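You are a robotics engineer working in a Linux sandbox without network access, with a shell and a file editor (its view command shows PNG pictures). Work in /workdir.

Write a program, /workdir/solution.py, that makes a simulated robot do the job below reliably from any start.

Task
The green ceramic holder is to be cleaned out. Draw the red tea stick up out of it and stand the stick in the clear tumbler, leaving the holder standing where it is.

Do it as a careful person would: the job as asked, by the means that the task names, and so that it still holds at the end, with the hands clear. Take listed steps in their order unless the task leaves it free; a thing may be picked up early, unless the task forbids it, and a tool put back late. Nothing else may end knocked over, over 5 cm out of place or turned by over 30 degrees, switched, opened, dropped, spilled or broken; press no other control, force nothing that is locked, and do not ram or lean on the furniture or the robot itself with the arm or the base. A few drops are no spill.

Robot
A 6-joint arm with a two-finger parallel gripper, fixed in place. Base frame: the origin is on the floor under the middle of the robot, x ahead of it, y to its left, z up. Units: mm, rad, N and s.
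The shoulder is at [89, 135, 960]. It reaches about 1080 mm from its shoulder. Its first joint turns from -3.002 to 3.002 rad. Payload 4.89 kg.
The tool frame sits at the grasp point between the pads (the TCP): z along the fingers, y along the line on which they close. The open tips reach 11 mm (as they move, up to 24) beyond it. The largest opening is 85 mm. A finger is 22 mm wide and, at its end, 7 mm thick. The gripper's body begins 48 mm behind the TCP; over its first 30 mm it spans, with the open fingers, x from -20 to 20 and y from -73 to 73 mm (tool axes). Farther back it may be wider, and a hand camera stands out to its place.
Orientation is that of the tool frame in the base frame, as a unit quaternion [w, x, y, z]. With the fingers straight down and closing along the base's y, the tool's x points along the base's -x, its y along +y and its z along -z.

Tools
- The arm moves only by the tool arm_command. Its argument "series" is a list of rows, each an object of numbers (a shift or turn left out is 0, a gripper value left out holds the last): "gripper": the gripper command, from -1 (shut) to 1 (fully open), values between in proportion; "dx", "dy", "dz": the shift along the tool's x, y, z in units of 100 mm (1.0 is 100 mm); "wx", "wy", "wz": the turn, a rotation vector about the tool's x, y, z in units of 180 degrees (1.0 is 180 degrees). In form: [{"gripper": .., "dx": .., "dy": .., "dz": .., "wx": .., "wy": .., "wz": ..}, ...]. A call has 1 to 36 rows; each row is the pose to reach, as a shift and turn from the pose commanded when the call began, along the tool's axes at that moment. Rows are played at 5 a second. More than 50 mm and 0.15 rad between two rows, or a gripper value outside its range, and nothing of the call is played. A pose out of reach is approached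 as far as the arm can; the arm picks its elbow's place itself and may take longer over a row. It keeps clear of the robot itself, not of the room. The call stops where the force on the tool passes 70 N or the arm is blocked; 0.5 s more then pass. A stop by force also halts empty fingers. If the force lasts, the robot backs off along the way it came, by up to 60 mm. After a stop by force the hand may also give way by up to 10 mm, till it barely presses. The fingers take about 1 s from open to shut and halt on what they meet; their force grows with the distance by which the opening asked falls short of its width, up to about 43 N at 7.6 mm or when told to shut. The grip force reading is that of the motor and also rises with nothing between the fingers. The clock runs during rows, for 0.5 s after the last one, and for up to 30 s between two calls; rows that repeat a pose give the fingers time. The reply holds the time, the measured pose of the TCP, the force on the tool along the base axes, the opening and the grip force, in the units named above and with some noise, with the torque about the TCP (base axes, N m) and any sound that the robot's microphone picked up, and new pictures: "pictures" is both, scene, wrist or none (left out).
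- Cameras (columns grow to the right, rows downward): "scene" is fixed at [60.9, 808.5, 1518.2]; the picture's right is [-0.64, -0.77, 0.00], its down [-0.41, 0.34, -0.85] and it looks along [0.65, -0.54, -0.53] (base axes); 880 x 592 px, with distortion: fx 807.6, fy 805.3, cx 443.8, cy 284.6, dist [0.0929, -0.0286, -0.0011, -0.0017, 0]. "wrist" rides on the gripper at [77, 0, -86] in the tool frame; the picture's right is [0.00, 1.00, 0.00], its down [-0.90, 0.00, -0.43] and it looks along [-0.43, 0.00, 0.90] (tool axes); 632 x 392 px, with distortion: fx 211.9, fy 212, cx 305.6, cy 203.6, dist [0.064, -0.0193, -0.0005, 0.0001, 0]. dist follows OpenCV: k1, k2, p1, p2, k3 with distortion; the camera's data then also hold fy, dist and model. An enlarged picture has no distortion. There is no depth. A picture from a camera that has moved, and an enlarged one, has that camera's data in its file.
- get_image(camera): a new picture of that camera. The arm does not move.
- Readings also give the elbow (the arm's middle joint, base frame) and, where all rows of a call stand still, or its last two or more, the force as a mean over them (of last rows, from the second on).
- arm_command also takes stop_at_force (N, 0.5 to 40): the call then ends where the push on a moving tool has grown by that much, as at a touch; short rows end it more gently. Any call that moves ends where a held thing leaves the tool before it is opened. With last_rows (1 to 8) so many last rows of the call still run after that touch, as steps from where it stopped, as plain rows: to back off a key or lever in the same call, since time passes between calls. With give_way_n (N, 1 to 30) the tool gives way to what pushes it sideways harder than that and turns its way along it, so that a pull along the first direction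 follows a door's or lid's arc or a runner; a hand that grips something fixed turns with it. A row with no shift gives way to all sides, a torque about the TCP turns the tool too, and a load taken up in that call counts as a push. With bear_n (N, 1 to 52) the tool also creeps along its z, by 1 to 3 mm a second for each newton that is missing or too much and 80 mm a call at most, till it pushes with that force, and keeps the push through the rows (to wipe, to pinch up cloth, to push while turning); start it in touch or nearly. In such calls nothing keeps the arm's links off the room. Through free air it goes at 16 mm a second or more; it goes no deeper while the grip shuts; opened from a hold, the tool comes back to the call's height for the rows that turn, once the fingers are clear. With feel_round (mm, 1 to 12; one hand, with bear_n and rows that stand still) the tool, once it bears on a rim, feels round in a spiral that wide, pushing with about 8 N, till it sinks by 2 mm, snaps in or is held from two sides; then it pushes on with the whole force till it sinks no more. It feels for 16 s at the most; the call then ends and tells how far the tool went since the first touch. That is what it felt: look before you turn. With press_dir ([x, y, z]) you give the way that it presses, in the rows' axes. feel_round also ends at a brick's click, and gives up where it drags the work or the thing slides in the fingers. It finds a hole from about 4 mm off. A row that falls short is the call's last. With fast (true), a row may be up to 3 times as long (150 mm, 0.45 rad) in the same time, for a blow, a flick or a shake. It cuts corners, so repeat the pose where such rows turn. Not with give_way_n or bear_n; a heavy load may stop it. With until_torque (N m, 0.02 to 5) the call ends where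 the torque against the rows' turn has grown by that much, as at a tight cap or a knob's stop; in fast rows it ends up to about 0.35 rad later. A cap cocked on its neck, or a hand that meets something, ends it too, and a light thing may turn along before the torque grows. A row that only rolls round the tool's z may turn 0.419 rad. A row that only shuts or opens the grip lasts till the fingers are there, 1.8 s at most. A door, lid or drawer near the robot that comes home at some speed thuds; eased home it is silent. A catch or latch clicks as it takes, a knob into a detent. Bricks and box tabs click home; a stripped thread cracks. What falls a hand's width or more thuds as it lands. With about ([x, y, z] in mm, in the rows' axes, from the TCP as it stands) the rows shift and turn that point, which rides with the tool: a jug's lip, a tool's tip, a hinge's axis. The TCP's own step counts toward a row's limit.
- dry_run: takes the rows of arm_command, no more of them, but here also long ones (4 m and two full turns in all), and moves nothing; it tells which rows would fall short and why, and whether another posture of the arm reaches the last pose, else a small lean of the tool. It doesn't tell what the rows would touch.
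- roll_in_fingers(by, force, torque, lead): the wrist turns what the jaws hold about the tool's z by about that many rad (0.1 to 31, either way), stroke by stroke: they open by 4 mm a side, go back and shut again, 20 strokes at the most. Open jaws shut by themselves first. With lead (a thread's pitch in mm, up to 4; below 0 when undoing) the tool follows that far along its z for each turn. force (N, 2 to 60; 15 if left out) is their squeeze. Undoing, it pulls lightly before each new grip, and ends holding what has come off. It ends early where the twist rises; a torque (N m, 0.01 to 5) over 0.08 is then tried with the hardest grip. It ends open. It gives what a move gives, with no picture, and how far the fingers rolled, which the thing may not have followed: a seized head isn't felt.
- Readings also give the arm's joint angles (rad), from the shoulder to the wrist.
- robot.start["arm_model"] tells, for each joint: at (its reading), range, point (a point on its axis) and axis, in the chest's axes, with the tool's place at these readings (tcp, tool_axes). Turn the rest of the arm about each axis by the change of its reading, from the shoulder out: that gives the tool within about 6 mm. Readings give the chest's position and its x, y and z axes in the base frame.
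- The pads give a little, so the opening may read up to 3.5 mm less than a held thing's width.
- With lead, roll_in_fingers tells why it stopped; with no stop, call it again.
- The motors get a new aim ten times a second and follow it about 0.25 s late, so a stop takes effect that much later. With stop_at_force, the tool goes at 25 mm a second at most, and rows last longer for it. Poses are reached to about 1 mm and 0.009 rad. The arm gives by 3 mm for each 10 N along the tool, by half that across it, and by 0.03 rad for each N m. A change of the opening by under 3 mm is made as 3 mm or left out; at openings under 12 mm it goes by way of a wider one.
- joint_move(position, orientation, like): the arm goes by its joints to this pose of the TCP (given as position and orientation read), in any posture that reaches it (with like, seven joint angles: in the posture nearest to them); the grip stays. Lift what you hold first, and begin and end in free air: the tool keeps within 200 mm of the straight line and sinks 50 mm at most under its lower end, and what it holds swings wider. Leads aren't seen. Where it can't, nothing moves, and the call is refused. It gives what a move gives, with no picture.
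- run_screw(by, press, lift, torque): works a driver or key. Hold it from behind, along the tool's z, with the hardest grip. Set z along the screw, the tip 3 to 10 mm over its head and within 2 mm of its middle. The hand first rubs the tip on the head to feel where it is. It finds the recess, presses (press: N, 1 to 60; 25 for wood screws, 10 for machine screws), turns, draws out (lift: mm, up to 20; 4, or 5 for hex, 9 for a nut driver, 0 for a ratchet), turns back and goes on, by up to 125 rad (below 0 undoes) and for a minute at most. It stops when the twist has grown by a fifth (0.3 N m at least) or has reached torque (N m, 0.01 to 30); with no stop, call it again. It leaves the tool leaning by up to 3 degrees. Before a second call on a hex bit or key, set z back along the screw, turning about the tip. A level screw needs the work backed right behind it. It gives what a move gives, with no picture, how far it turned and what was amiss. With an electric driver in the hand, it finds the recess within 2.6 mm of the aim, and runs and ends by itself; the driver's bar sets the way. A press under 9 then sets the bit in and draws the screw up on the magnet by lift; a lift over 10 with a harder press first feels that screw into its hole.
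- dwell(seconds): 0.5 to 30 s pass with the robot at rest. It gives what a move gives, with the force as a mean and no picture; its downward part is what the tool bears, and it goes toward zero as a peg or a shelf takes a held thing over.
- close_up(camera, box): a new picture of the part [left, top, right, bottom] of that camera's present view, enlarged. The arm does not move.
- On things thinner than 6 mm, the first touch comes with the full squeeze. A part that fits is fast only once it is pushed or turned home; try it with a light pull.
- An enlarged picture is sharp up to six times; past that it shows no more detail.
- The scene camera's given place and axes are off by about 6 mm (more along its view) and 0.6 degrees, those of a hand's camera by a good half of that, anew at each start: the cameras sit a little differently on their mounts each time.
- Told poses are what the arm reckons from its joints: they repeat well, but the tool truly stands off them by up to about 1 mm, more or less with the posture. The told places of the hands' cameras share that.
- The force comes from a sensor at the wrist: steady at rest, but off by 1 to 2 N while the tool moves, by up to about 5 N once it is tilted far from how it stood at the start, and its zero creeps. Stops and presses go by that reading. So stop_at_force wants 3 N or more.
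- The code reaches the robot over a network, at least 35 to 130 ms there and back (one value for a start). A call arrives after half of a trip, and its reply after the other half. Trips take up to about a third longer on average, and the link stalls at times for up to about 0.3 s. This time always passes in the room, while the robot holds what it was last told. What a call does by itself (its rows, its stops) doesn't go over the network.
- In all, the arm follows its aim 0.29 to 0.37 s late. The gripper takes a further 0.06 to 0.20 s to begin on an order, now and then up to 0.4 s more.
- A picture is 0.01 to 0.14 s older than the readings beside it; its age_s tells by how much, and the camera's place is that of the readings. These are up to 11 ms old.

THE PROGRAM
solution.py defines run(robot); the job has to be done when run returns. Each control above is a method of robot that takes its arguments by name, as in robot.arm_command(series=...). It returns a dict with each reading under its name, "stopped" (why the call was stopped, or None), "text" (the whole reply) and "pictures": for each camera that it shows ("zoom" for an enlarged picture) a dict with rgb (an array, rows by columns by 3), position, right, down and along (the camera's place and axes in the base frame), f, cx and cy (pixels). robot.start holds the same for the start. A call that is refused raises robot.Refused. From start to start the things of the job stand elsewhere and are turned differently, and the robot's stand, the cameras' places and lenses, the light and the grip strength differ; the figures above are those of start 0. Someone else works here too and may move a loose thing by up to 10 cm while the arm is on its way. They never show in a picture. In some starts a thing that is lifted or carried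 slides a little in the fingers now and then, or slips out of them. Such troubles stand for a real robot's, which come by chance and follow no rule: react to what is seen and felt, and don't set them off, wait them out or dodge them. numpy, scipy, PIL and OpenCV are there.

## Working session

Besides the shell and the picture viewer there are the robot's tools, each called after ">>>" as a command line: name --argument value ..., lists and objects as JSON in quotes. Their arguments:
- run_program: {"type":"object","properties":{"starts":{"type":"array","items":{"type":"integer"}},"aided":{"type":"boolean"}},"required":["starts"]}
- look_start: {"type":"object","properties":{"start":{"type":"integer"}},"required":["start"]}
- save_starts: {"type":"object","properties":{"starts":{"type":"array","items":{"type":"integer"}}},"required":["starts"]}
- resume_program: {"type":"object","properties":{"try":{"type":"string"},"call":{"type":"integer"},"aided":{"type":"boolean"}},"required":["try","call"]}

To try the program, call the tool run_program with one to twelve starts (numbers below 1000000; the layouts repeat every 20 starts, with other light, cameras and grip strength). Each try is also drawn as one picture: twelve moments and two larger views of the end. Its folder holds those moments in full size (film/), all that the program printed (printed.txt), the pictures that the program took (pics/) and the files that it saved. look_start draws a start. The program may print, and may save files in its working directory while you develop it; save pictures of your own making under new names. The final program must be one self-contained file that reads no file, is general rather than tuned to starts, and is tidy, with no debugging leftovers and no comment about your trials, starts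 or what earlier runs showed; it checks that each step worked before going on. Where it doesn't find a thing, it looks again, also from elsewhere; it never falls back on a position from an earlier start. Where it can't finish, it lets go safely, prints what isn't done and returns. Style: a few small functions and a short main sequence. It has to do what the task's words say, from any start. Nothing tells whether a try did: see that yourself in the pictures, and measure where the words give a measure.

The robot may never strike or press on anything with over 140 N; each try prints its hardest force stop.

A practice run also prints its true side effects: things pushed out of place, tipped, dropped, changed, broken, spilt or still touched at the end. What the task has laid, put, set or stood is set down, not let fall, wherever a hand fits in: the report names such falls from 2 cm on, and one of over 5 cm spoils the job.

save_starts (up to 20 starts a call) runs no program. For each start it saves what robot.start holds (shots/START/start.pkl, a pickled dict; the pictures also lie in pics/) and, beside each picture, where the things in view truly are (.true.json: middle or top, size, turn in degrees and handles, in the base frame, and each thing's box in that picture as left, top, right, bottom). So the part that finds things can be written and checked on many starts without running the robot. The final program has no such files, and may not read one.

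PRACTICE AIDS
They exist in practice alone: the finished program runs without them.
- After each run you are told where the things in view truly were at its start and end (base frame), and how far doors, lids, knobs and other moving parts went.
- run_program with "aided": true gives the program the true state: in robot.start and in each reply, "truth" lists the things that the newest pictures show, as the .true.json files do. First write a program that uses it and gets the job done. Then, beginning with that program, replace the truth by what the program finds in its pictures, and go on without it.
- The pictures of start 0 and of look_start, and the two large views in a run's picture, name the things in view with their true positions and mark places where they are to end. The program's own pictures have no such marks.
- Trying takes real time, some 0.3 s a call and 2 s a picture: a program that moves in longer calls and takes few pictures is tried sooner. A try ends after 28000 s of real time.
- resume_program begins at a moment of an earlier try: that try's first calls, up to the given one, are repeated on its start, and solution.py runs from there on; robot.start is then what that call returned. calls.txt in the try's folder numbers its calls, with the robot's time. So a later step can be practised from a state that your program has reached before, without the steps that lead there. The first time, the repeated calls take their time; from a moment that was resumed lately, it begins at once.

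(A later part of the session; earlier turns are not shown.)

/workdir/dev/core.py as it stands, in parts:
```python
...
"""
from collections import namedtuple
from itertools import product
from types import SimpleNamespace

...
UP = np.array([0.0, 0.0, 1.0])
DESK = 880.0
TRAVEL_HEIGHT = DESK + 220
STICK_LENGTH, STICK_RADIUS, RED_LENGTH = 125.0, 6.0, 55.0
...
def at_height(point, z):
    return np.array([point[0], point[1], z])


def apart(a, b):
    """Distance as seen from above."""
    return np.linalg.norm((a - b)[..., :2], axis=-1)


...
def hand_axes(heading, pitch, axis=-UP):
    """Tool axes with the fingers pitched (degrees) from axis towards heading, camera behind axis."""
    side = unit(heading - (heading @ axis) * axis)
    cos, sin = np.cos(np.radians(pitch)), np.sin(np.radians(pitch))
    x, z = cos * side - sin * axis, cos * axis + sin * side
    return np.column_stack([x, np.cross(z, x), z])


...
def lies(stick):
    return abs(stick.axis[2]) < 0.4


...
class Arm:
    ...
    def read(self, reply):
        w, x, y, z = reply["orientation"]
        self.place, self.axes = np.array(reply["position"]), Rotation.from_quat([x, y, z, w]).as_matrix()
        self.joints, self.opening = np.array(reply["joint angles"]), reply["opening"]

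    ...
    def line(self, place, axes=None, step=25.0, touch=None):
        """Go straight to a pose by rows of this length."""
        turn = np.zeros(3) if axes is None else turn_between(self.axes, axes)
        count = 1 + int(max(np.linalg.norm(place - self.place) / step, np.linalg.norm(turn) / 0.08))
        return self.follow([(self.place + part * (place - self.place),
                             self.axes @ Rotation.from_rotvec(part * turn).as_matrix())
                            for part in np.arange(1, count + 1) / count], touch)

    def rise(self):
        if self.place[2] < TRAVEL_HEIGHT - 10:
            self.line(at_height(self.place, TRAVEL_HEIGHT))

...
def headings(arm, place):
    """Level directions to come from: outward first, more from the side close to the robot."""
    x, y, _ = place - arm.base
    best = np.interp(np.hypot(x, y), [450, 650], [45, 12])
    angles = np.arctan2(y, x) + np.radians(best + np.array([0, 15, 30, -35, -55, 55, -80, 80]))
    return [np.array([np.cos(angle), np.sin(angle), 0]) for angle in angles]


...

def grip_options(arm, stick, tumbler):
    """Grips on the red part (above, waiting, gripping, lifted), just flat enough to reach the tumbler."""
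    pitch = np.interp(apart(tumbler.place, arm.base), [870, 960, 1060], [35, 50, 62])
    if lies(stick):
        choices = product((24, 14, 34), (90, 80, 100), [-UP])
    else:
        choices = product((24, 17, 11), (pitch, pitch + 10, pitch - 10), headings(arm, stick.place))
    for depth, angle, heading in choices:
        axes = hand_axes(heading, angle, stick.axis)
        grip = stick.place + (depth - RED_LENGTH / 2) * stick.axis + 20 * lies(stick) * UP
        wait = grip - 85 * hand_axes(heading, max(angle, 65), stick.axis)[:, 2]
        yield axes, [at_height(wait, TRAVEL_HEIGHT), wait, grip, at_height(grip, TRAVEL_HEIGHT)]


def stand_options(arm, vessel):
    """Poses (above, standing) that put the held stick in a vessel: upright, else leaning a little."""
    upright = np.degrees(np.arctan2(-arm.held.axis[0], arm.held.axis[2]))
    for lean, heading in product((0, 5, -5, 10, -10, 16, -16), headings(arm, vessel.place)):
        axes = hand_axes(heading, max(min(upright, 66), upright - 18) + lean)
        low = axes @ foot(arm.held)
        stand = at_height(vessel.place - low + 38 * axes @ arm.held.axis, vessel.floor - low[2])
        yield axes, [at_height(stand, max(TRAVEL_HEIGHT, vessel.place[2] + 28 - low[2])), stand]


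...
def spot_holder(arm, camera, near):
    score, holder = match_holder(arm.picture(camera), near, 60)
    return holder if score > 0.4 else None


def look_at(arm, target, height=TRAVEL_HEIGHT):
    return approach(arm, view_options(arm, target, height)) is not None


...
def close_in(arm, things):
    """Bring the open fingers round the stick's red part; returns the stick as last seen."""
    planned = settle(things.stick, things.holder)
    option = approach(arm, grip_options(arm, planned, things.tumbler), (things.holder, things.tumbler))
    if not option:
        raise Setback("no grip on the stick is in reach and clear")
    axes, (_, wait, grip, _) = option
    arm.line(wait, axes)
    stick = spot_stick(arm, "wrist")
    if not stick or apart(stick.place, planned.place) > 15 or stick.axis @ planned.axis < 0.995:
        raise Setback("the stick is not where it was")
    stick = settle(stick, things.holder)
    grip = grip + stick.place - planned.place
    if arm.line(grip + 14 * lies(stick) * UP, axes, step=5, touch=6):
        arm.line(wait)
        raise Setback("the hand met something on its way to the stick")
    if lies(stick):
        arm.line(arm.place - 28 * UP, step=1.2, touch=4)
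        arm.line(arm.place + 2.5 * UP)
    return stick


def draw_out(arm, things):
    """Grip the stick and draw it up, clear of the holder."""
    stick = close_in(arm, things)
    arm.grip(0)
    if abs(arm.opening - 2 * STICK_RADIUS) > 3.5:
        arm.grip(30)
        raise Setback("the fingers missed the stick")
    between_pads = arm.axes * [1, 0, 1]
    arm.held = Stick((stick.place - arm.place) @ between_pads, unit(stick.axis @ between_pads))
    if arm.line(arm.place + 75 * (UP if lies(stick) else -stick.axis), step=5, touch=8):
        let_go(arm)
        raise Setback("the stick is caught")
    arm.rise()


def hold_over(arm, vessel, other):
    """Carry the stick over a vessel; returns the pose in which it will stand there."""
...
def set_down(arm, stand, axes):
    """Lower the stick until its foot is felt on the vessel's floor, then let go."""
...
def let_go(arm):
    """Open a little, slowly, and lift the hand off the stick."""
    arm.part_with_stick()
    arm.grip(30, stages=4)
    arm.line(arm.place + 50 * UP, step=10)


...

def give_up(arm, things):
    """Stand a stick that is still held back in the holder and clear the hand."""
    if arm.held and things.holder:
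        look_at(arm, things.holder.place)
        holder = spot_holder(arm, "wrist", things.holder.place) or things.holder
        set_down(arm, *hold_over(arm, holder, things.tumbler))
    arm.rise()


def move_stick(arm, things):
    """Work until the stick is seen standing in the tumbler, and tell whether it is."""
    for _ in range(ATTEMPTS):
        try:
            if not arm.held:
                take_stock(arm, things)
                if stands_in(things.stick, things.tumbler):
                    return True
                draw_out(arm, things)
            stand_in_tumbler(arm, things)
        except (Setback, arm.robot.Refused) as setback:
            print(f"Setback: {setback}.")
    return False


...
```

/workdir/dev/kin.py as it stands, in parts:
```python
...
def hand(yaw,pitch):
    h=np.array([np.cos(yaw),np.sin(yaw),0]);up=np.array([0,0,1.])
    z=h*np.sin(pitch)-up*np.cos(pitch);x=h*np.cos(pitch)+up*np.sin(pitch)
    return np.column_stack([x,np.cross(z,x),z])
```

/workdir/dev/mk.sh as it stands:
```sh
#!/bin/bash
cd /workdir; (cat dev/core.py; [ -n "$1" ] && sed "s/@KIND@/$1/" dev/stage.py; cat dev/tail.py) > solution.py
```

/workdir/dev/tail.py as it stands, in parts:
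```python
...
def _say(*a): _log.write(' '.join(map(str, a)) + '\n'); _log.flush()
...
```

```bash
cd /workdir; for s in 3 4 0; do echo == $s; sed -n '/STAGED/,$p' runs/014_start$s/log.txt | cut -c1-190 | grep -v -E "get_im|close_up|match_tumb" | head -36; done; echo == 13;  sed -n '/STAGED/,$p' runs/014_start13/log.txt | cut -c1-190 | grep -v -E "get_im|match_tumb" | head -36; ls runs/014_start13/pics | tr '\n' ' '
```

```text
== 3
PRINT Setback: STAGED holder.
29 arm 3  38.8 [667.8, 495.6, 1100.0] [0.2, 0.5, -0.2] 29.6  ('tea s', [670.0, 499.0, 938.0], 37)
30 arm 1  40.0 [667.8, 495.7, 1100.0] [0.4, 0.7, -0.3] 39.6  ('tea s', [670.0, 499.0, 938.0], 37)
31 dry_run every row is in reach
32 arm 5  41.7 [577.5, 383.6, 1100.9] [0.5, 0.9, -0.2] 39.6  ('tea s', [670.0, 499.0, 938.0], 37)
   approach (array([ 0.44,  0.55, -0.71]), array([ 577.74,  383.62, 1100.  ]))
   fit_stick (array([686.61, 508.24, 964.78]), array([-0.52, -0.25, -0.82]), 0.07)
   point_to_foot [-0.52 -0.25 -0.82]
   match_holder (0.82, array([656.61, 491.24, 950.  ]))
38 dry_run every row is in reach
39 arm 30  49.6 [654.2, 447.5, 1100.3] [0.5, 0.2, -0.1] 39.6  ('tea s', [670.0, 499.0, 938.0], 37)
40 arm 30  56.3 [655.7, 500.0, 1100.4] [0.4, 0.0, -0.3] 39.6  ('tea s', [670.0, 499.0, 938.0], 37)
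41 arm 7  58.3 [648.2, 507.1, 1099.2] [-0.1, 0.3, -0.1] 39.6  ('tea s', [670.0, 499.0, 938.0], 37)
   approach (array([ 0.04, -0.11, -0.99]), array([ 692.04,  510.88, 1100.  ]))
42 arm 3  59.5 [648.6, 507.2, 1049.3] [0.3, 0.7, -0.4] 39.6  ('tea s', [670.0, 499.0, 938.0], 37)
   fit_stick (array([688.32, 508.63, 966.91]), array([-0.52, -0.27, -0.81]), 0.05)
   point_to_foot [-0.52 -0.27 -0.81]
45 arm 18 6 64.0 [693.5, 511.1, 974.6] [0.2, 0.0, 0.0] 39.6  ('tea s', [670.0, 499.0, 938.0], 37)
46 arm 1  65.6 [693.5, 511.1, 974.9] [0.2, 0.1, -0.5] 12.0  ('tea s', [669.0, 499.0, 938.0], 36)
47 arm 16 8 69.6 [731.4, 530.5, 1034.0] [0.2, 0.5, -0.4] 12.0  ('tea s', [707.0, 519.0, 998.0], 36)
48 arm 3  70.5 [731.4, 530.6, 1034.0] [0.4, 0.6, -0.3] 12.0  ('tea s', [707.0, 519.0, 998.0], 36)
PRINT Setback: the arm fell short of its aim.
49 arm 3  71.3 [729.8, 529.2, 1044.5] [-0.1, 0.4, -0.2] 12.0  ('tea s', [705.0, 518.0, 1008.0], 36)
PRINT Setback: the arm fell short of its aim.
50 arm 3  72.2 [728.6, 527.4, 1052.4] [0.1, 0.5, -0.3] 12.0  ('tea s', [704.0, 516.0, 1016.0], 35)
PRINT Setback: the arm fell short of its aim.
51 arm 2  73.0 [727.6, 527.0, 1057.7] [-0.1, -0.1, -0.6] 12.0  ('tea s', [703.0, 516.0, 1021.0], 35)
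PRINT Setback: the arm fell short of its aim.
52 arm 2  73.8 [727.1, 526.1, 1062.7] [0.3, 0.1, -0.5] 12.0  ('tea s', [703.0, 515.0, 1026.0], 35)
PRINT Setback: the arm fell short of its aim.
53 arm 2  74.7 [725.5, 524.8, 1070.6] [0.7, -0.1, -0.2] 12.0  ('tea s', [701.0, 514.0, 1034.0], 35)
PRINT Setback: the arm fell short of its aim.
PRINT Not done: the stick was not seen standing in the tumbler.
54 arm 2  75.5 [723.9, 524.2, 1077.6] [-0.4, 0.3, -0.1] 12.0  ('tea s', [700.0, 513.0, 1040.0], 34)
PRINT Could not finish off: the arm fell short of its aim.
== 4
PRINT Setback: STAGED holder.
29 arm 3  38.0 [268.8, 432.3, 1100.1] [-0.4, 0.0, 0.3] 30.4  ('tea s', [272.0, 432.0, 938.0], 36)
30 arm 1  39.3 [269.6, 432.3, 1100.0] [-0.5, 0.0, 0.2] 40.5  ('tea s', [272.0, 432.0, 938.0], 36)
31 dry_run every row is in reach
32 arm 5  41.1 [304.2, 294.2, 1100.6] [-0.6, -0.3, 1.1] 40.5  ('tea s', [272.0, 432.0, 938.0], 36)
   approach (array([-0.17,  0.69, -0.71]), array([ 304.85,  293.6 , 1100.  ]))
   fit_stick (array([287.43, 417.99, 966.91]), array([-0.5 ,  0.33, -0.8 ]), 0.07)
   point_to_foot [-0.5   0.33 -0.8 ]
   match_holder (0.73, array([260.43, 431.99, 950.  ]))
38 dry_run every row is in reach
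39 arm 8  44.5 [347.3, 350.6, 1099.8] [-1.7, 0.1, 0.0] 40.5  ('tea s', [272.0, 432.0, 938.0], 36)
   approach (array([-0.68,  0.66, -0.33]), array([ 292.65,  414.55, 1100.  ]))
40 arm 6  46.8 [347.1, 350.5, 959.6] [-0.9, 0.0, 0.0] 40.5  ('tea s', [272.0, 432.0, 938.0], 36)
   fit_stick (array([282.35, 422.77, 961.84]), array([-0.54,  0.33, -0.77]), 0.49)
   point_to_foot [-0.54  0.33 -0.77]
43 arm 19 6 51.5 [287.6, 419.4, 967.8] [-0.4, -0.1, 0.1] 40.5  ('tea s', [268.0, 435.0, 938.0], 36)
44 arm 1  53.1 [287.7, 419.4, 968.0] [-0.7, -0.6, 1.5] 12.4  ('tea s', [261.0, 440.0, 939.0], 33)
45 arm 15 8 56.8 [327.1, 394.1, 1025.9] [-1.6, 0.1, 0.7] 12.4  ('tea s', [301.0, 415.0, 997.0], 33)
46 arm 3  58.1 [326.3, 394.4, 1099.7] [-1.2, 0.4, 0.1] 12.4  ('tea s', [300.0, 415.0, 1071.0], 33)
47 dry_run every row is in reach
48 arm 23  63.5 [594.6, 406.9, 1101.8] [0.2, -0.3, 1.1] 12.4  ('tea s', [605.0, 420.0, 1061.0], 6)
   approach (array([ 0.44,  0.55, -0.71]), array([ 594.46,  406.78, 1100.  ]))
51 dry_run every row is in reach
52 arm 4  65.6 [687.1, 508.6, 1103.9] [-0.3, -1.1, 1.1] 12.4  ('tea s', [692.0, 515.0, 1059.0], 6)
   approach (array([ 0.34,  0.42, -0.84]), array([ 687.18,  508.09, 1000.34]))
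53 arm 1  66.5 [687.2, 508.5, 1103.9] [-0.3, -0.9, 0.9] 12.4  ('tea s', [692.0, 514.0, 1059.0], 6)
56 arm 18 6 71.1 [687.9, 507.4, 1016.1] [0.2, -0.6, 1.3] 12.4  ('tea s', [693.0, 514.0, 970.0], 6)
57 arm 20 4 75.0 [686.7, 507.9, 1000.3] [0.5, -0.5, 1.9] 12.4 stopped in row 17: the force on the tool changed by as much as was asked; the commanded pose now lies on the r ('tea s', [692.0,
58 arm 4  76.9 [687.6, 508.5, 1000.0] [-0.1, -0.5, 1.1] 29.9  ('tea s', [703.0, 522.0, 953.0], 20)
59 arm 6  78.8 [687.4, 507.9, 1049.9] [0.0, -0.8, 0.3] 29.9  ('tea s', [703.0, 522.0, 953.0], 20)
60 arm 3  80.2 [687.0, 507.9, 1099.9] [0.0, -0.6, 0.6] 29.9  ('tea s', [703.0, 522.0, 953.0], 20)
61 arm 1  81.5 [687.0, 508.0, 1100.0] [0.0, -0.5, 0.5] 40.0  ('tea s', [703.0, 522.0, 953.0], 20)
62 dry_run every row is in reach
63 arm 4  83.1 [597.7, 396.9, 1099.7] [-0.1, -0.8, 1.1] 40.0  ('tea s', [703.0, 522.0, 953.0], 20)
   approach (array([ 0.44,  0.55, -0.71]), array([ 596.85,  396.85, 1100.  ]))
   fit_stick (array([710.25, 531.14, 985.44]), array([-0.25, -0.23, -0.94]), 0.04)
== 0
PRINT Setback: STAGED holder.
29 arm 3  42.4 [645.3, 394.6, 1100.3] [-0.8, 0.9, -0.6] 29.6  ('tea s', [650.0, 399.0, 938.0], 37)
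30 arm 1  43.6 [645.2, 394.7, 1100.3] [-0.5, 0.9, -0.4] 40.8  ('tea s', [650.0, 399.0, 938.0], 37)
31 dry_run every row is in reach
32 arm 4  45.4 [547.2, 291.0, 1099.2] [-0.8, 0.8, -0.8] 40.8  ('tea s', [650.0, 399.0, 938.0], 37)
   approach (array([ 0.49,  0.51, -0.71]), array([ 546.63,  291.48, 1100.  ]))
   fit_stick (array([664.55, 381.29, 967.95]), array([-0.42,  0.42, -0.8 ]), 0.06)
   point_to_foot [-0.42  0.42 -0.8 ]
   match_holder (0.78, array([638.55, 403.29, 950.  ]))
38 dry_run every row is in reach
39 arm 22  52.2 [714.1, 306.6, 1100.1] [-0.1, 1.6, -0.5] 40.8  ('tea s', [650.0, 399.0, 938.0], 37)
   approach (array([-0.57,  0.76, -0.31]), array([ 669.  ,  376.92, 1100.  ]))
40 arm 6  54.2 [713.6, 306.6, 959.3] [-0.7, 1.7, -0.3] 40.8  ('tea s', [650.0, 399.0, 938.0], 37)
   fit_stick (array([667.54, 382.48, 968.69]), array([-0.48,  0.45, -0.76]), 0.2)
   point_to_foot [-0.48  0.45 -0.76]
43 arm 17 6 58.8 [672.1, 378.1, 969.8] [0.1, 1.5, -0.2] 40.8  ('tea s', [650.0, 399.0, 938.0], 37)
44 arm 1  60.6 [672.1, 378.0, 969.9] [0.0, 1.5, 0.2] 12.5  ('tea s', [650.0, 401.0, 938.0], 36)
45 arm 16 8 64.5 [707.0, 344.2, 1026.5] [-0.7, 2.2, 0.1] 12.5  ('tea s', [685.0, 368.0, 995.0], 36)
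46 arm 3  65.9 [706.9, 344.7, 1099.8] [-0.2, 2.0, -0.5] 12.5  ('tea s', [685.0, 368.0, 1068.0], 36)
47 dry_run every row is in reach
48 arm 22  71.2 [611.8, 504.9, 1100.5] [-0.4, 0.4, -0.6] 12.5  ('tea s', [619.0, 516.0, 1057.0], 8)
   approach (array([ 0.39,  0.59, -0.71]), array([ 612.15,  504.46, 1100.  ]))
51 dry_run every row is in reach
52 arm 5  73.5 [685.3, 615.1, 1103.8] [-0.3, 0.9, -0.3] 12.5  ('tea s', [687.0, 618.0, 1059.0], 5)
   approach (array([ 0.29,  0.44, -0.85]), array([685.73, 615.16, 999.86]))
53 arm 1  74.5 [685.5, 614.9, 1103.9] [-0.4, 1.1, -0.5] 12.5  ('tea s', [687.0, 618.0, 1059.0], 5)
56 arm 18 6 79.2 [686.2, 615.3, 1014.5] [-0.3, 1.0, -0.2] 12.5  ('tea s', [688.0, 618.0, 970.0], 5)
57 arm 19 4 83.2 [685.7, 614.6, 999.6] [-0.1, 0.8, 0.3] 12.5 stopped in row 17: the force on the tool changed by as much as was asked; the commanded pose now lies on the r ('tea s', [687.0, 
58 arm 4  85.2 [686.2, 615.4, 999.8] [-0.4, 0.7, -0.1] 29.9  ('tea s', [676.0, 597.0, 954.0], 17)
59 arm 6  87.2 [685.7, 615.0, 1049.3] [-0.4, 1.0, -0.6] 29.9  ('tea s', [676.0, 597.0, 954.0], 17)
60 arm 3  88.5 [685.7, 614.7, 1100.2] [-0.7, 1.1, -0.1] 29.9  ('tea s', [676.0, 597.0, 954.0], 17)
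61 arm 1  89.9 [685.8, 614.8, 1100.2] [-0.4, 1.0, -0.3] 40.0  ('tea s', [676.0, 597.0, 954.0], 17)
62 dry_run every row is in reach
63 arm 5  91.8 [606.4, 495.4, 1099.7] [-0.8, 1.0, -0.8] 40.0  ('tea s', [676.0, 597.0, 954.0], 17)
   approach (array([ 0.39,  0.59, -0.71]), array([ 606.83,  495.5 , 1100.  ]))
   fit_stick (array([675.03, 589.96, 977.23]), array([ 0.13,  0.25, -0.96]), 0.06)
== 13
PRINT Setback: STAGED holder.
33 arm 3  38.3 [335.0, 528.8, 1100.5] [-1.6, -3.0, 1.1] 30.3  ('tea s', [330.0, 523.0, 938.0], 36)
34 arm 1  39.5 [335.1, 528.9, 1100.4] [-1.6, -2.4, 0.8] 40.3  ('tea s', [330.0, 523.0, 938.0], 36)
35 dry_run every row is in reach
36 arm 5  41.3 [318.4, 386.5, 1099.6] [0.1, -2.1, 1.4] 40.3  ('tea s', [330.0, 523.0, 938.0], 36)
   approach (array([ 0.08,  0.7 , -0.71]), array([ 319.27,  386.85, 1100.  ]))
38 close_up {'camera': 'wrist', 'box': [252, 143, 357, 208]}
   fit_stick (array([333.8 , 504.35, 970.78]), array([-0.07,  0.59, -0.81]), 0.09)
   point_to_foot [-0.07  0.59 -0.81]
   match_holder (0.76, array([331.8 , 538.35, 950.  ]))
41 close_up {'camera': 'wrist', 'box': [0, 232, 137, 392]}
42 dry_run every row is in reach
43 arm 23  47.6 [402.4, 451.6, 1099.2] [-6.6, 1.0, 0.6] 40.3  ('tea s', [330.0, 523.0, 938.0], 36)
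   approach (array([-0.79,  0.61,  0.05]), array([ 334.06,  502.3 , 1100.  ]))
44 arm 6  49.5 [400.3, 450.4, 964.8] [-5.7, 1.5, 0.0] 40.3  ('tea s', [330.0, 523.0, 938.0], 36)
46 close_up {'camera': 'wrist', 'box': [249, 154, 354, 228]}
   fit_stick (array([333.51, 497.82, 972.53]), array([-0.16,  0.66, -0.73]), 0.44)
   point_to_foot [-0.16  0.66 -0.73]
PRINT Setback: the stick is not where it was.
47 arm 6  51.6 [400.2, 450.5, 1100.3] [-6.2, 1.0, -0.1] 40.3  ('tea s', [330.0, 523.0, 938.0], 36)
48 arm 1  52.4 [400.2, 450.5, 1100.1] [-6.0, 1.0, 0.0] 40.3  ('tea s', [330.0, 523.0, 938.0], 36)
49 dry_run every row is in reach
50 arm 22  57.7 [324.9, 373.9, 1100.3] [-0.2, -0.9, 1.3] 40.3  ('tea s', [330.0, 523.0, 938.0], 36)
   approach (array([ 0.05,  0.71, -0.71]), array([ 324.74,  373.51, 1100.  ]))
52 close_up {'camera': 'wrist', 'box': [252, 134, 357, 199]}
   fit_stick (array([333.81, 504.82, 969.52]), array([-0.08,  0.59, -0.8 ]), 0.07)
   point_to_foot [-0.08  0.59 -0.8 ]
   match_holder (0.75, array([331.81, 537.82, 950.  ]))
55 close_up {'camera': 'wrist', 'box': [0, 237, 135, 392]}
56 dry_run every row is in reach
57 arm 20  63.5 [374.6, 425.2, 1100.2] [-4.7, -1.3, 1.0] 40.3  ('tea s', [330.0, 523.0, 938.0], 36)
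   approach (array([-0.45,  0.89,  0.04]), array([ 334.6 ,  498.64, 1100.  ]))
58 arm 6  65.4 [373.4, 424.0, 960.4] [-5.0, -0.9, 1.3] 40.3  ('tea s', [330.0, 523.0, 938.0], 36)
60 close_up {'camera': 'wrist', 'box': [250, 150, 355, 216]}
   fit_stick (array([332.16, 500.19, 973.19]), array([-0.13,  0.68, -0.72]), 0.29)
   point_to_foot [-0.13  0.68 -0.72]
000_scene.json 000_scene.png 000_wrist.json 000_wrist.png 002_scene.json 002_scene.png 003_zoom.json 003_zoom.png 004_scene.json 004_scene.png 005_zoom.json 005_zoom.png 013_wrist.json 013_wrist.png 014_zoom.json 014_zoom.png 015_wrist.json 015_wrist.png 016_wrist.json 016_wrist.png 017_zoom.json 017_zoom.png 021_wrist.json 021_wrist.png 022_zoom.json 022_zoom.png 043_wrist.json 043_wrist.png 044_zoom.json 044_zoom.png 045_wrist.json 045_wrist.png 046_wrist.json 046_wrist.png 047_zoom.json 047_zoom.png 052_wrist.json 052_wrist.png 053_zoom.json 053_zoom.png 059_wrist.json 059_wrist.png 060_zoom.json 060_zoom.png 061_wrist.json 061_wrist.png 062_wrist.json 062_wrist.png 063_zoom.json 063_zoom.png 068_wrist.json 068_wrist.png 069_zoom.json 069_zoom.png 075_wrist.json 075_wrist.png 076_zoom.json 076_zoom.png 077_wrist.json 077_wrist.png 078_wrist.json 078_wrist.png 079_zoom.json 079_zoom.png 084_wrist.json 084_wrist.png 085_zoom.json 085_zoom.png 091_wrist.json 091_wrist.png 092_zoom.json 092_zoom.png 093_wrist.json 093_wrist.png 094_wrist.json 094_wrist.png 095_zoom.json 095_zoom.png 100_wrist.json 100_wrist.png 101_zoom.json 101_zoom.png 107_wrist.json 107_wrist.png 108_zoom.json 108_zoom.png 109_wrist.json 109_wrist.png 110_wrist.json 110_wrist.png 111_zoom.json 111_zoom.png 116_wrist.json 116_wrist.png 117_zoom.json 117_zoom.png 123_wrist.json 123_wrist.png 124_zoom.json 124_zoom.png 125_wrist.json 125_wrist.png 126_wrist.json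 126_wrist.png 127_zoom.json 127_zoom.png 132_wrist.json 132_wrist.png 133_zoom.json 133_zoom.png 
```

```bash
cd /workdir; python - <<'EOF'
p='dev/core.py'; s=open(p).read()
def rep(a,b):
    global s
    assert s.count(a)==1,(s.count(a),a); s=s.replace(a,b)
i=s.index('def grip_options'); j=s.index('def stand_options')
s=s[:i]+'''def way_out(stick):
    """The shift that takes a stick clear of what it stands in or lies on."""
    return 75 * (UP if lies(stick) else -stick.axis)


def grip_options(arm, stick, tumbler):
    """Grips on the red part (above, waiting, gripping, drawn, lifted), just flat enough to reach the tumbler."""
    def steepness(heading):
        return round(-hand_axes(heading, 65, stick.axis)[2, 2], 1)

    pitch = np.interp(apart(tumbler.place, arm.base), [870, 960, 1060], [35, 50, 62])
    if lies(stick):
        choices = product((90, 80, 100), [-UP], (24, 14, 34))
    else:
        ways = sorted((way for way in headings(arm, stick.place) if steepness(way) > 0), key=steepness, reverse=True)
        choices = product((pitch, pitch + 10, pitch - 10), ways, (24, 17, 11))
    for angle, heading, depth in choices:
        grip = stick.place + (depth - RED_LENGTH / 2) * stick.axis + 20 * lies(stick) * UP
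        wait, drawn = grip - 85 * hand_axes(heading, max(angle, 65), stick.axis)[:, 2], grip + way_out(stick)
        yield (hand_axes(heading, angle, stick.axis),
               [at_height(wait, TRAVEL_HEIGHT), wait, grip, drawn, at_height(drawn, TRAVEL_HEIGHT)])


'''+s[j:]
rep("axes, (_, wait, grip, _) = option","axes, (_, wait, grip, *_) = option")
rep("stick.axis @ planned.axis < 0.995","stick.axis @ planned.axis < 0.99")
rep("arm.line(arm.place + 75 * (UP if lies(stick) else -stick.axis), step=5, touch=8)","arm.line(arm.place + way_out(stick), step=5, touch=8)")
i=s.index('def give_up'); j=s.index('def move_stick')
s=s[:i]+'''def give_up(arm, things):
    """Put a stick that is still held back in the holder, or else down where it is, and clear the hand."""
    if arm.held and things.holder:
        with suppress(Setback):
            look_at(arm, things.holder.place)
            holder = spot_holder(arm, "wrist", things.holder.place) or things.holder
            set_down(arm, *hold_over(arm, holder, things.tumbler))
    if arm.held and arm.line(at_height(arm.place, DESK + 40), step=2.5, touch=4):
        let_go(arm)
    arm.rise()


'''+s[j:]
rep("from collections import namedtuple\n","from collections import namedtuple\nfrom contextlib import suppress\n")
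open(p,'w').write(s)
EOF
dev/mk.sh holder
```

```text
(no output)
```

>>> run_program --starts '[0,3,4,13,2,9,5,8,15,17,18,19]' --aided true

```text
start 0: the program ran to its end; ended at 108 s after 73 calls; force stops 0; side effects: none; picture: runs/015_start0/film.png
truly, at the start (base frame, mm): tea stick middle [627.0, 413.0, 946.0], turned 158.0 degrees; tumbler middle [684.0, 618.0, 924.0], turned -62.0 degrees; tea stick holder middle [640.0, 408.0, 915.0], turned 158.0 degrees
truly, at the end (base frame, mm): tea stick middle [689.0, 621.0, 954.0], turned -115.0 degrees; tumbler middle [684.0, 618.0, 924.0], turned -62.0 degrees; tea stick holder middle [640.0, 408.0, 915.0], turned 159.0 degrees
truly, parts that move: top drawer slides from 0 (shut) to 370 (open) mm: 0 at the start, 0 to 0 on the way, 0 at the end
Setback: STAGED holder.
The stick stands in the tumbler.

start 3: the program ran to its end; ended at 82 s after 71 calls; force stops 0; side effects: none; picture: runs/015_start3/film.png
truly, at the start (base frame, mm): tea stick middle [673.0, 493.0, 946.0], turned 5.0 degrees; tumbler middle [541.0, 441.0, 924.0], turned -44.0 degrees; tea stick holder middle [659.0, 492.0, 915.0], turned 5.0 degrees
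truly, at the end (base frame, mm): tea stick middle [539.0, 442.0, 954.0], turned -3.0 degrees; tumbler middle [541.0, 441.0, 924.0], turned -44.0 degrees; tea stick holder middle [658.0, 492.0, 915.0], turned 6.0 degrees
truly, parts that move: top drawer slides from 0 (shut) to 370 (open) mm: 0 at the start, 0 to 0 on the way, 0 at the end
Setback: STAGED holder.
The stick stands in the tumbler.

start 4: the program ran to its end; ended at 105 s after 74 calls; force stops 0; side effects: none; picture: runs/015_start4/film.png
truly, at the start (base frame, mm): tea stick middle [274.0, 433.0, 946.0], turned -20.0 degrees; tumbler middle [689.0, 507.0, 924.0], turned 175.0 degrees; tea stick holder middle [261.0, 438.0, 915.0], turned -20.0 degrees; mug middle [95.0, 670.0, 928.0], turned -75.0 degrees; mug middle [225.0, 670.0, 928.0], turned -110.0 degrees; kettle lid middle [-164.0, 731.0, 1095.0], turned to -0.0 degrees (shut 0.0, open 82.0); kettle switch middle [-112.0, 633.0, 918.0], turned to 0.0 degrees (shut 0.0, open 14.0)
truly, at the end (base frame, mm): tea stick middle [688.0, 509.0, 954.0], turned 6.0 degrees; tumbler middle [689.0, 507.0, 924.0], turned 175.0 degrees; tea stick holder middle [261.0, 438.0, 915.0], turned -20.0 degrees; mug middle [225.0, 670.0, 928.0], turned -110.0 degrees
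truly, parts that move: kettle lid turns from 0 (shut) to 82 (open) degrees: -0 at the start, -0 to -0 on the way, -0 at the end; kettle switch turns from 0 (shut) to 14 (open) degrees: 0 at the start, 0 to 0 on the way, 0 at the end
Setback: STAGED holder.
The stick stands in the tumbler.

start 13: the program ran to its end; ended at 104 s after 77 calls; force stops 0; side effects: none; picture: runs/015_start13/film.png
truly, at the start (base frame, mm): tea stick middle [339.0, 547.0, 946.0], turned 55.0 degrees; tumbler middle [731.0, 778.0, 924.0], turned 173.0 degrees; tea stick holder middle [331.0, 536.0, 915.0], turned 55.0 degrees
truly, at the end (base frame, mm): tea stick middle [731.0, 775.0, 954.0], turned 157.0 degrees; tumbler middle [731.0, 778.0, 924.0], turned 173.0 degrees; tea stick holder middle [331.0, 534.0, 915.0], turned 56.0 degrees; mug middle [225.0, 770.0, 928.0], turned -110.0 degrees
truly, parts that move: top drawer slides from 0 (shut) to 370 (open) mm: 0 at the start, 0 to 0 on the way, 0 at the end; spray bottle trigger turns from 0 (shut) to 20 (open) degrees: -0 at the start, -0 to -0 on the way, -0 at the end
Setback: STAGED holder.
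The stick stands in the tumbler.

start 2: the program ran to its end; ended at 89 s after 72 calls; force stops 0; side effects: none; picture: runs/015_start2/film.png
truly, at the start (base frame, mm): tea stick middle [630.0, 191.0, 946.0], turned -16.0 degrees; tumbler middle [1117.0, -28.0, 924.0], turned 78.0 degrees; tea stick holder middle [617.0, 195.0, 915.0], turned -16.0 degrees; mug middle [647.0, 442.0, 928.0], turned -120.0 degrees
truly, at the end (base frame, mm): tea stick middle [1112.0, -27.0, 954.0], turned -15.0 degrees; tumbler middle [1117.0, -28.0, 924.0], turned 78.0 degrees; tea stick holder middle [617.0, 195.0, 915.0], turned -16.0 degrees; mug middle [739.0, 350.0, 928.0], turned -155.0 degrees; mug middle [647.0, 442.0, 928.0], turned -120.0 degrees
truly, parts that move: kettle switch turns from 0 (shut) to 14 (open) degrees: 0 at the start, 0 to 0 on the way, 0 at the end; kettle lid turns from 0 (shut) to 82 (open) degrees: -0 at the start, -0 to -0 on the way, -0 at the end
Setback: STAGED holder.
The stick stands in the tumbler.

start 9: the program ran to its end; ended at 89 s after 77 calls; force stops 0; side effects: none; picture: runs/015_start9/film.png
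truly, at the start (base frame, mm): tea stick middle [157.0, 442.0, 946.0], turned 157.0 degrees; tumbler middle [608.0, 667.0, 924.0], turned 8.0 degrees; tea stick holder middle [170.0, 437.0, 915.0], turned 157.0 degrees
truly, at the end (base frame, mm): tea stick middle [608.0, 667.0, 954.0], turned 152.0 degrees; tumbler middle [608.0, 667.0, 924.0], turned 8.0 degrees; tea stick holder middle [172.0, 436.0, 915.0], turned 158.0 degrees
truly, parts that move: top drawer slides from 0 (shut) to 370 (open) mm: 0 at the start, 0 to 0 on the way, 0 at the end
Setback: STAGED holder.
The stick stands in the tumbler.

start 5: the program ran to its end; ended at 103 s after 73 calls; force stops 0; side effects: none; picture: runs/015_start5/film.png
truly, at the start (base frame, mm): tea stick middle [476.0, 424.0, 946.0], turned -152.0 degrees; tumbler middle [690.0, 444.0, 924.0], turned 161.0 degrees; tea stick holder middle [488.0, 430.0, 915.0], turned -152.0 degrees
truly, at the end (base frame, mm): tea stick middle [693.0, 443.0, 954.0], turned -90.0 degrees; tumbler middle [690.0, 444.0, 924.0], turned 161.0 degrees; tea stick holder middle [488.0, 430.0, 915.0], turned -152.0 degrees
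truly, parts that move: top drawer slides from 0 (shut) to 370 (open) mm: 0 at the start, 0 to 0 on the way, 0 at the end
Setback: STAGED holder.
The stick stands in the tumbler.

start 8: the program ran to its end; ended at 103 s after 73 calls; force stops 0; side effects: none; picture: runs/015_start8/film.png
truly, at the start (base frame, mm): tea stick middle [536.0, 519.0, 946.0], turned 126.0 degrees; tumbler middle [650.0, 682.0, 924.0], turned 0.0 degrees; tea stick holder middle [544.0, 508.0, 915.0], turned 126.0 degrees
truly, at the end (base frame, mm): tea stick middle [654.0, 679.0, 954.0], turned -147.0 degrees; tumbler middle [650.0, 682.0, 924.0], turned 0.0 degrees; tea stick holder middle [542.0, 502.0, 915.0], turned 126.0 degrees; mug middle [325.0, 720.0, 928.0], turned -110.0 degrees
truly, parts that move: spray bottle trigger turns from 0 (shut) to 20 (open) degrees: -0 at the start, -0 to -0 on the way, -0 at the end
Setback: STAGED holder.
The stick stands in the tumbler.

start 15: the program ran to its end; ended at 104 s after 73 calls; force stops 0; side effects: none; picture: runs/015_start15/film.png
truly, at the start (base frame, mm): tea stick middle [661.0, 571.0, 946.0], turned 99.0 degrees; tumbler middle [627.0, 454.0, 924.0], turned -160.0 degrees; tea stick holder middle [663.0, 557.0, 915.0], turned 99.0 degrees; mug middle [325.0, 670.0, 928.0], turned -110.0 degrees
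truly, at the end (base frame, mm): tea stick middle [624.0, 453.0, 954.0], turned -173.0 degrees; tumbler middle [627.0, 454.0, 924.0], turned -160.0 degrees; tea stick holder middle [663.0, 556.0, 915.0], turned 99.0 degrees; night light middle [740.0, 717.0, 901.0], turned 96.0 degrees; mug middle [325.0, 670.0, 928.0], turned -110.0 degrees; sponge middle [610.0, 810.0, 895.0]; coaster middle [485.0, 810.0, 883.0], turned -75.0 degrees
truly, parts that move: spray bottle trigger turns from 0 (shut) to 20 (open) degrees: -0 at the start, -0 to -0 on the way, -0 at the end
Setback: STAGED holder.
The stick stands in the tumbler.

start 17: the program ran to its end; ended at 103 s after 73 calls; force stops 0; side effects: none; picture: runs/015_start17/film.png
truly, at the start (base frame, mm): tea stick middle [556.0, 659.0, 946.0], turned -87.0 degrees; tumbler middle [779.0, 598.0, 924.0], turned -134.0 degrees; tea stick holder middle [555.0, 673.0, 915.0], turned -87.0 degrees
truly, at the end (base frame, mm): tea stick middle [778.0, 591.0, 954.0], turned -7.0 degrees; tumbler middle [779.0, 598.0, 924.0], turned -133.0 degrees; tea stick holder middle [554.0, 668.0, 915.0], turned -88.0 degrees; night light middle [640.0, 767.0, 901.0], turned 96.0 degrees; mug middle [225.0, 720.0, 928.0], turned -110.0 degrees; sponge middle [510.0, 860.0, 895.0]; top drawer middle [516.0, 544.0, 702.0], slid to 0.0 (shut 0.0, open 370.0); coaster middle [385.0, 860.0, 883.0], turned -75.0 degrees
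truly, parts that move: top drawer slides from 0 (shut) to 370 (open) mm: 0 at the start, 0 to 0 on the way, 0 at the end; spray bottle trigger turns from 0 (shut) to 20 (open) degrees: -0 at the start, -0 to -0 on the way, -0 at the end
Setback: STAGED holder.
The stick stands in the tumbler.

start 18: the program ran to its end; ended at 69 s after 78 calls; force stops 0; side effects: none; picture: runs/015_start18/film.png
truly, at the start (base frame, mm): tea stick middle [554.0, 695.0, 946.0], turned 120.0 degrees; tumbler middle [474.0, 434.0, 924.0], turned 147.0 degrees; tea stick holder middle [561.0, 683.0, 915.0], turned 120.0 degrees
truly, at the end (base frame, mm): tea stick middle [570.0, 693.0, 938.0], turned 96.0 degrees; tumbler middle [474.0, 434.0, 924.0], turned 147.0 degrees; tea stick holder middle [561.0, 683.0, 915.0], turned 120.0 degrees; night light middle [690.0, 817.0, 901.0], turned 96.0 degrees; mug middle [275.0, 770.0, 928.0], turned -110.0 degrees; sponge middle [560.0, 910.0, 895.0]; coaster middle [435.0, 910.0, 883.0], turned -75.0 degrees
truly, parts that move: top drawer slides from 0 (shut) to 370 (open) mm: 0 at the start, 0 to 0 on the way, 0 at the end
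Setback: STAGED holder.
Setback: no grip on the stick is in reach and clear.
Setback: no grip on the stick is in reach and clear.
Setback: no grip on the stick is in reach and clear.
Setback: no grip on the stick is in reach and clear.
Setback: no grip on the stick is in reach and clear.
Setback: no grip on the stick is in reach and clear.
Not done: the stick was not seen standing in the tumbler.

start 19: the program ran to its end; ended at 84 s after 72 calls; force stops 0; side effects: none; picture: runs/015_start19/film.png
truly, at the start (base frame, mm): tea stick middle [321.0, 481.0, 946.0], turned 11.0 degrees; tumbler middle [572.0, 580.0, 924.0], turned -148.0 degrees; tea stick holder middle [307.0, 478.0, 915.0], turned 11.0 degrees
truly, at the end (base frame, mm): tea stick middle [575.0, 578.0, 954.0], turned -65.0 degrees; tumbler middle [572.0, 580.0, 924.0], turned -148.0 degrees; tea stick holder middle [306.0, 478.0, 915.0], turned 13.0 degrees; mug middle [325.0, 670.0, 928.0], turned -110.0 degrees; mug middle [195.0, 670.0, 928.0], turned -75.0 degrees
truly, parts that move: kettle switch turns from 0 (shut) to 14 (open) degrees: 0 at the start, 0 to 0 on the way, 0 at the end
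Setback: STAGED holder.
The stick stands in the tumbler.
```

```bash
cd /workdir; sed -i 's/choices = product((pitch, pitch + 10, pitch - 10), ways, (24, 17, 11))/choices = product((pitch, pitch + 10, pitch - 10, 62), ways, (24, 17, 11))/' dev/core.py
cat > dev/mislead.py <<'EOF'

# ---- practice only: wrong or missing sightings
_seen = {}
def _mislead(name):
    f = globals()[name]
    def g(arm, camera, *a):
        r = f(arm, camera, *a)
        rng = np.random.default_rng(int(abs(arm.robot.start['position'][0]) * 10) + len(name))
        kind = int(abs(arm.robot.start['position'][1]) * 10) % 3
        ang = rng.uniform(0, 2 * np.pi); d = rng.uniform(40, 100) * np.array([np.cos(ang), np.sin(ang), 0])
        if r is None: return r
        if camera == 'scene':
            _say('MISLEAD', kind, name, d)
            return None if kind == 0 else r._replace(place=r.place + d) if kind == 1 else r
        if kind == 2 and name not in _seen and (name == 'spot_stick' or arm.held):
            _seen[name] = 1; _say('MISLEAD wrist', name, d * 0.55)
            return r._replace(place=r.place + 0.55 * d)
        return r
    globals()[name] = g
_mislead('spot_stick'); _mislead('spot_tumbler')
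EOF
cat dev/core.py dev/mislead.py dev/tail.py > solution.py
```

```text
(no output)
```

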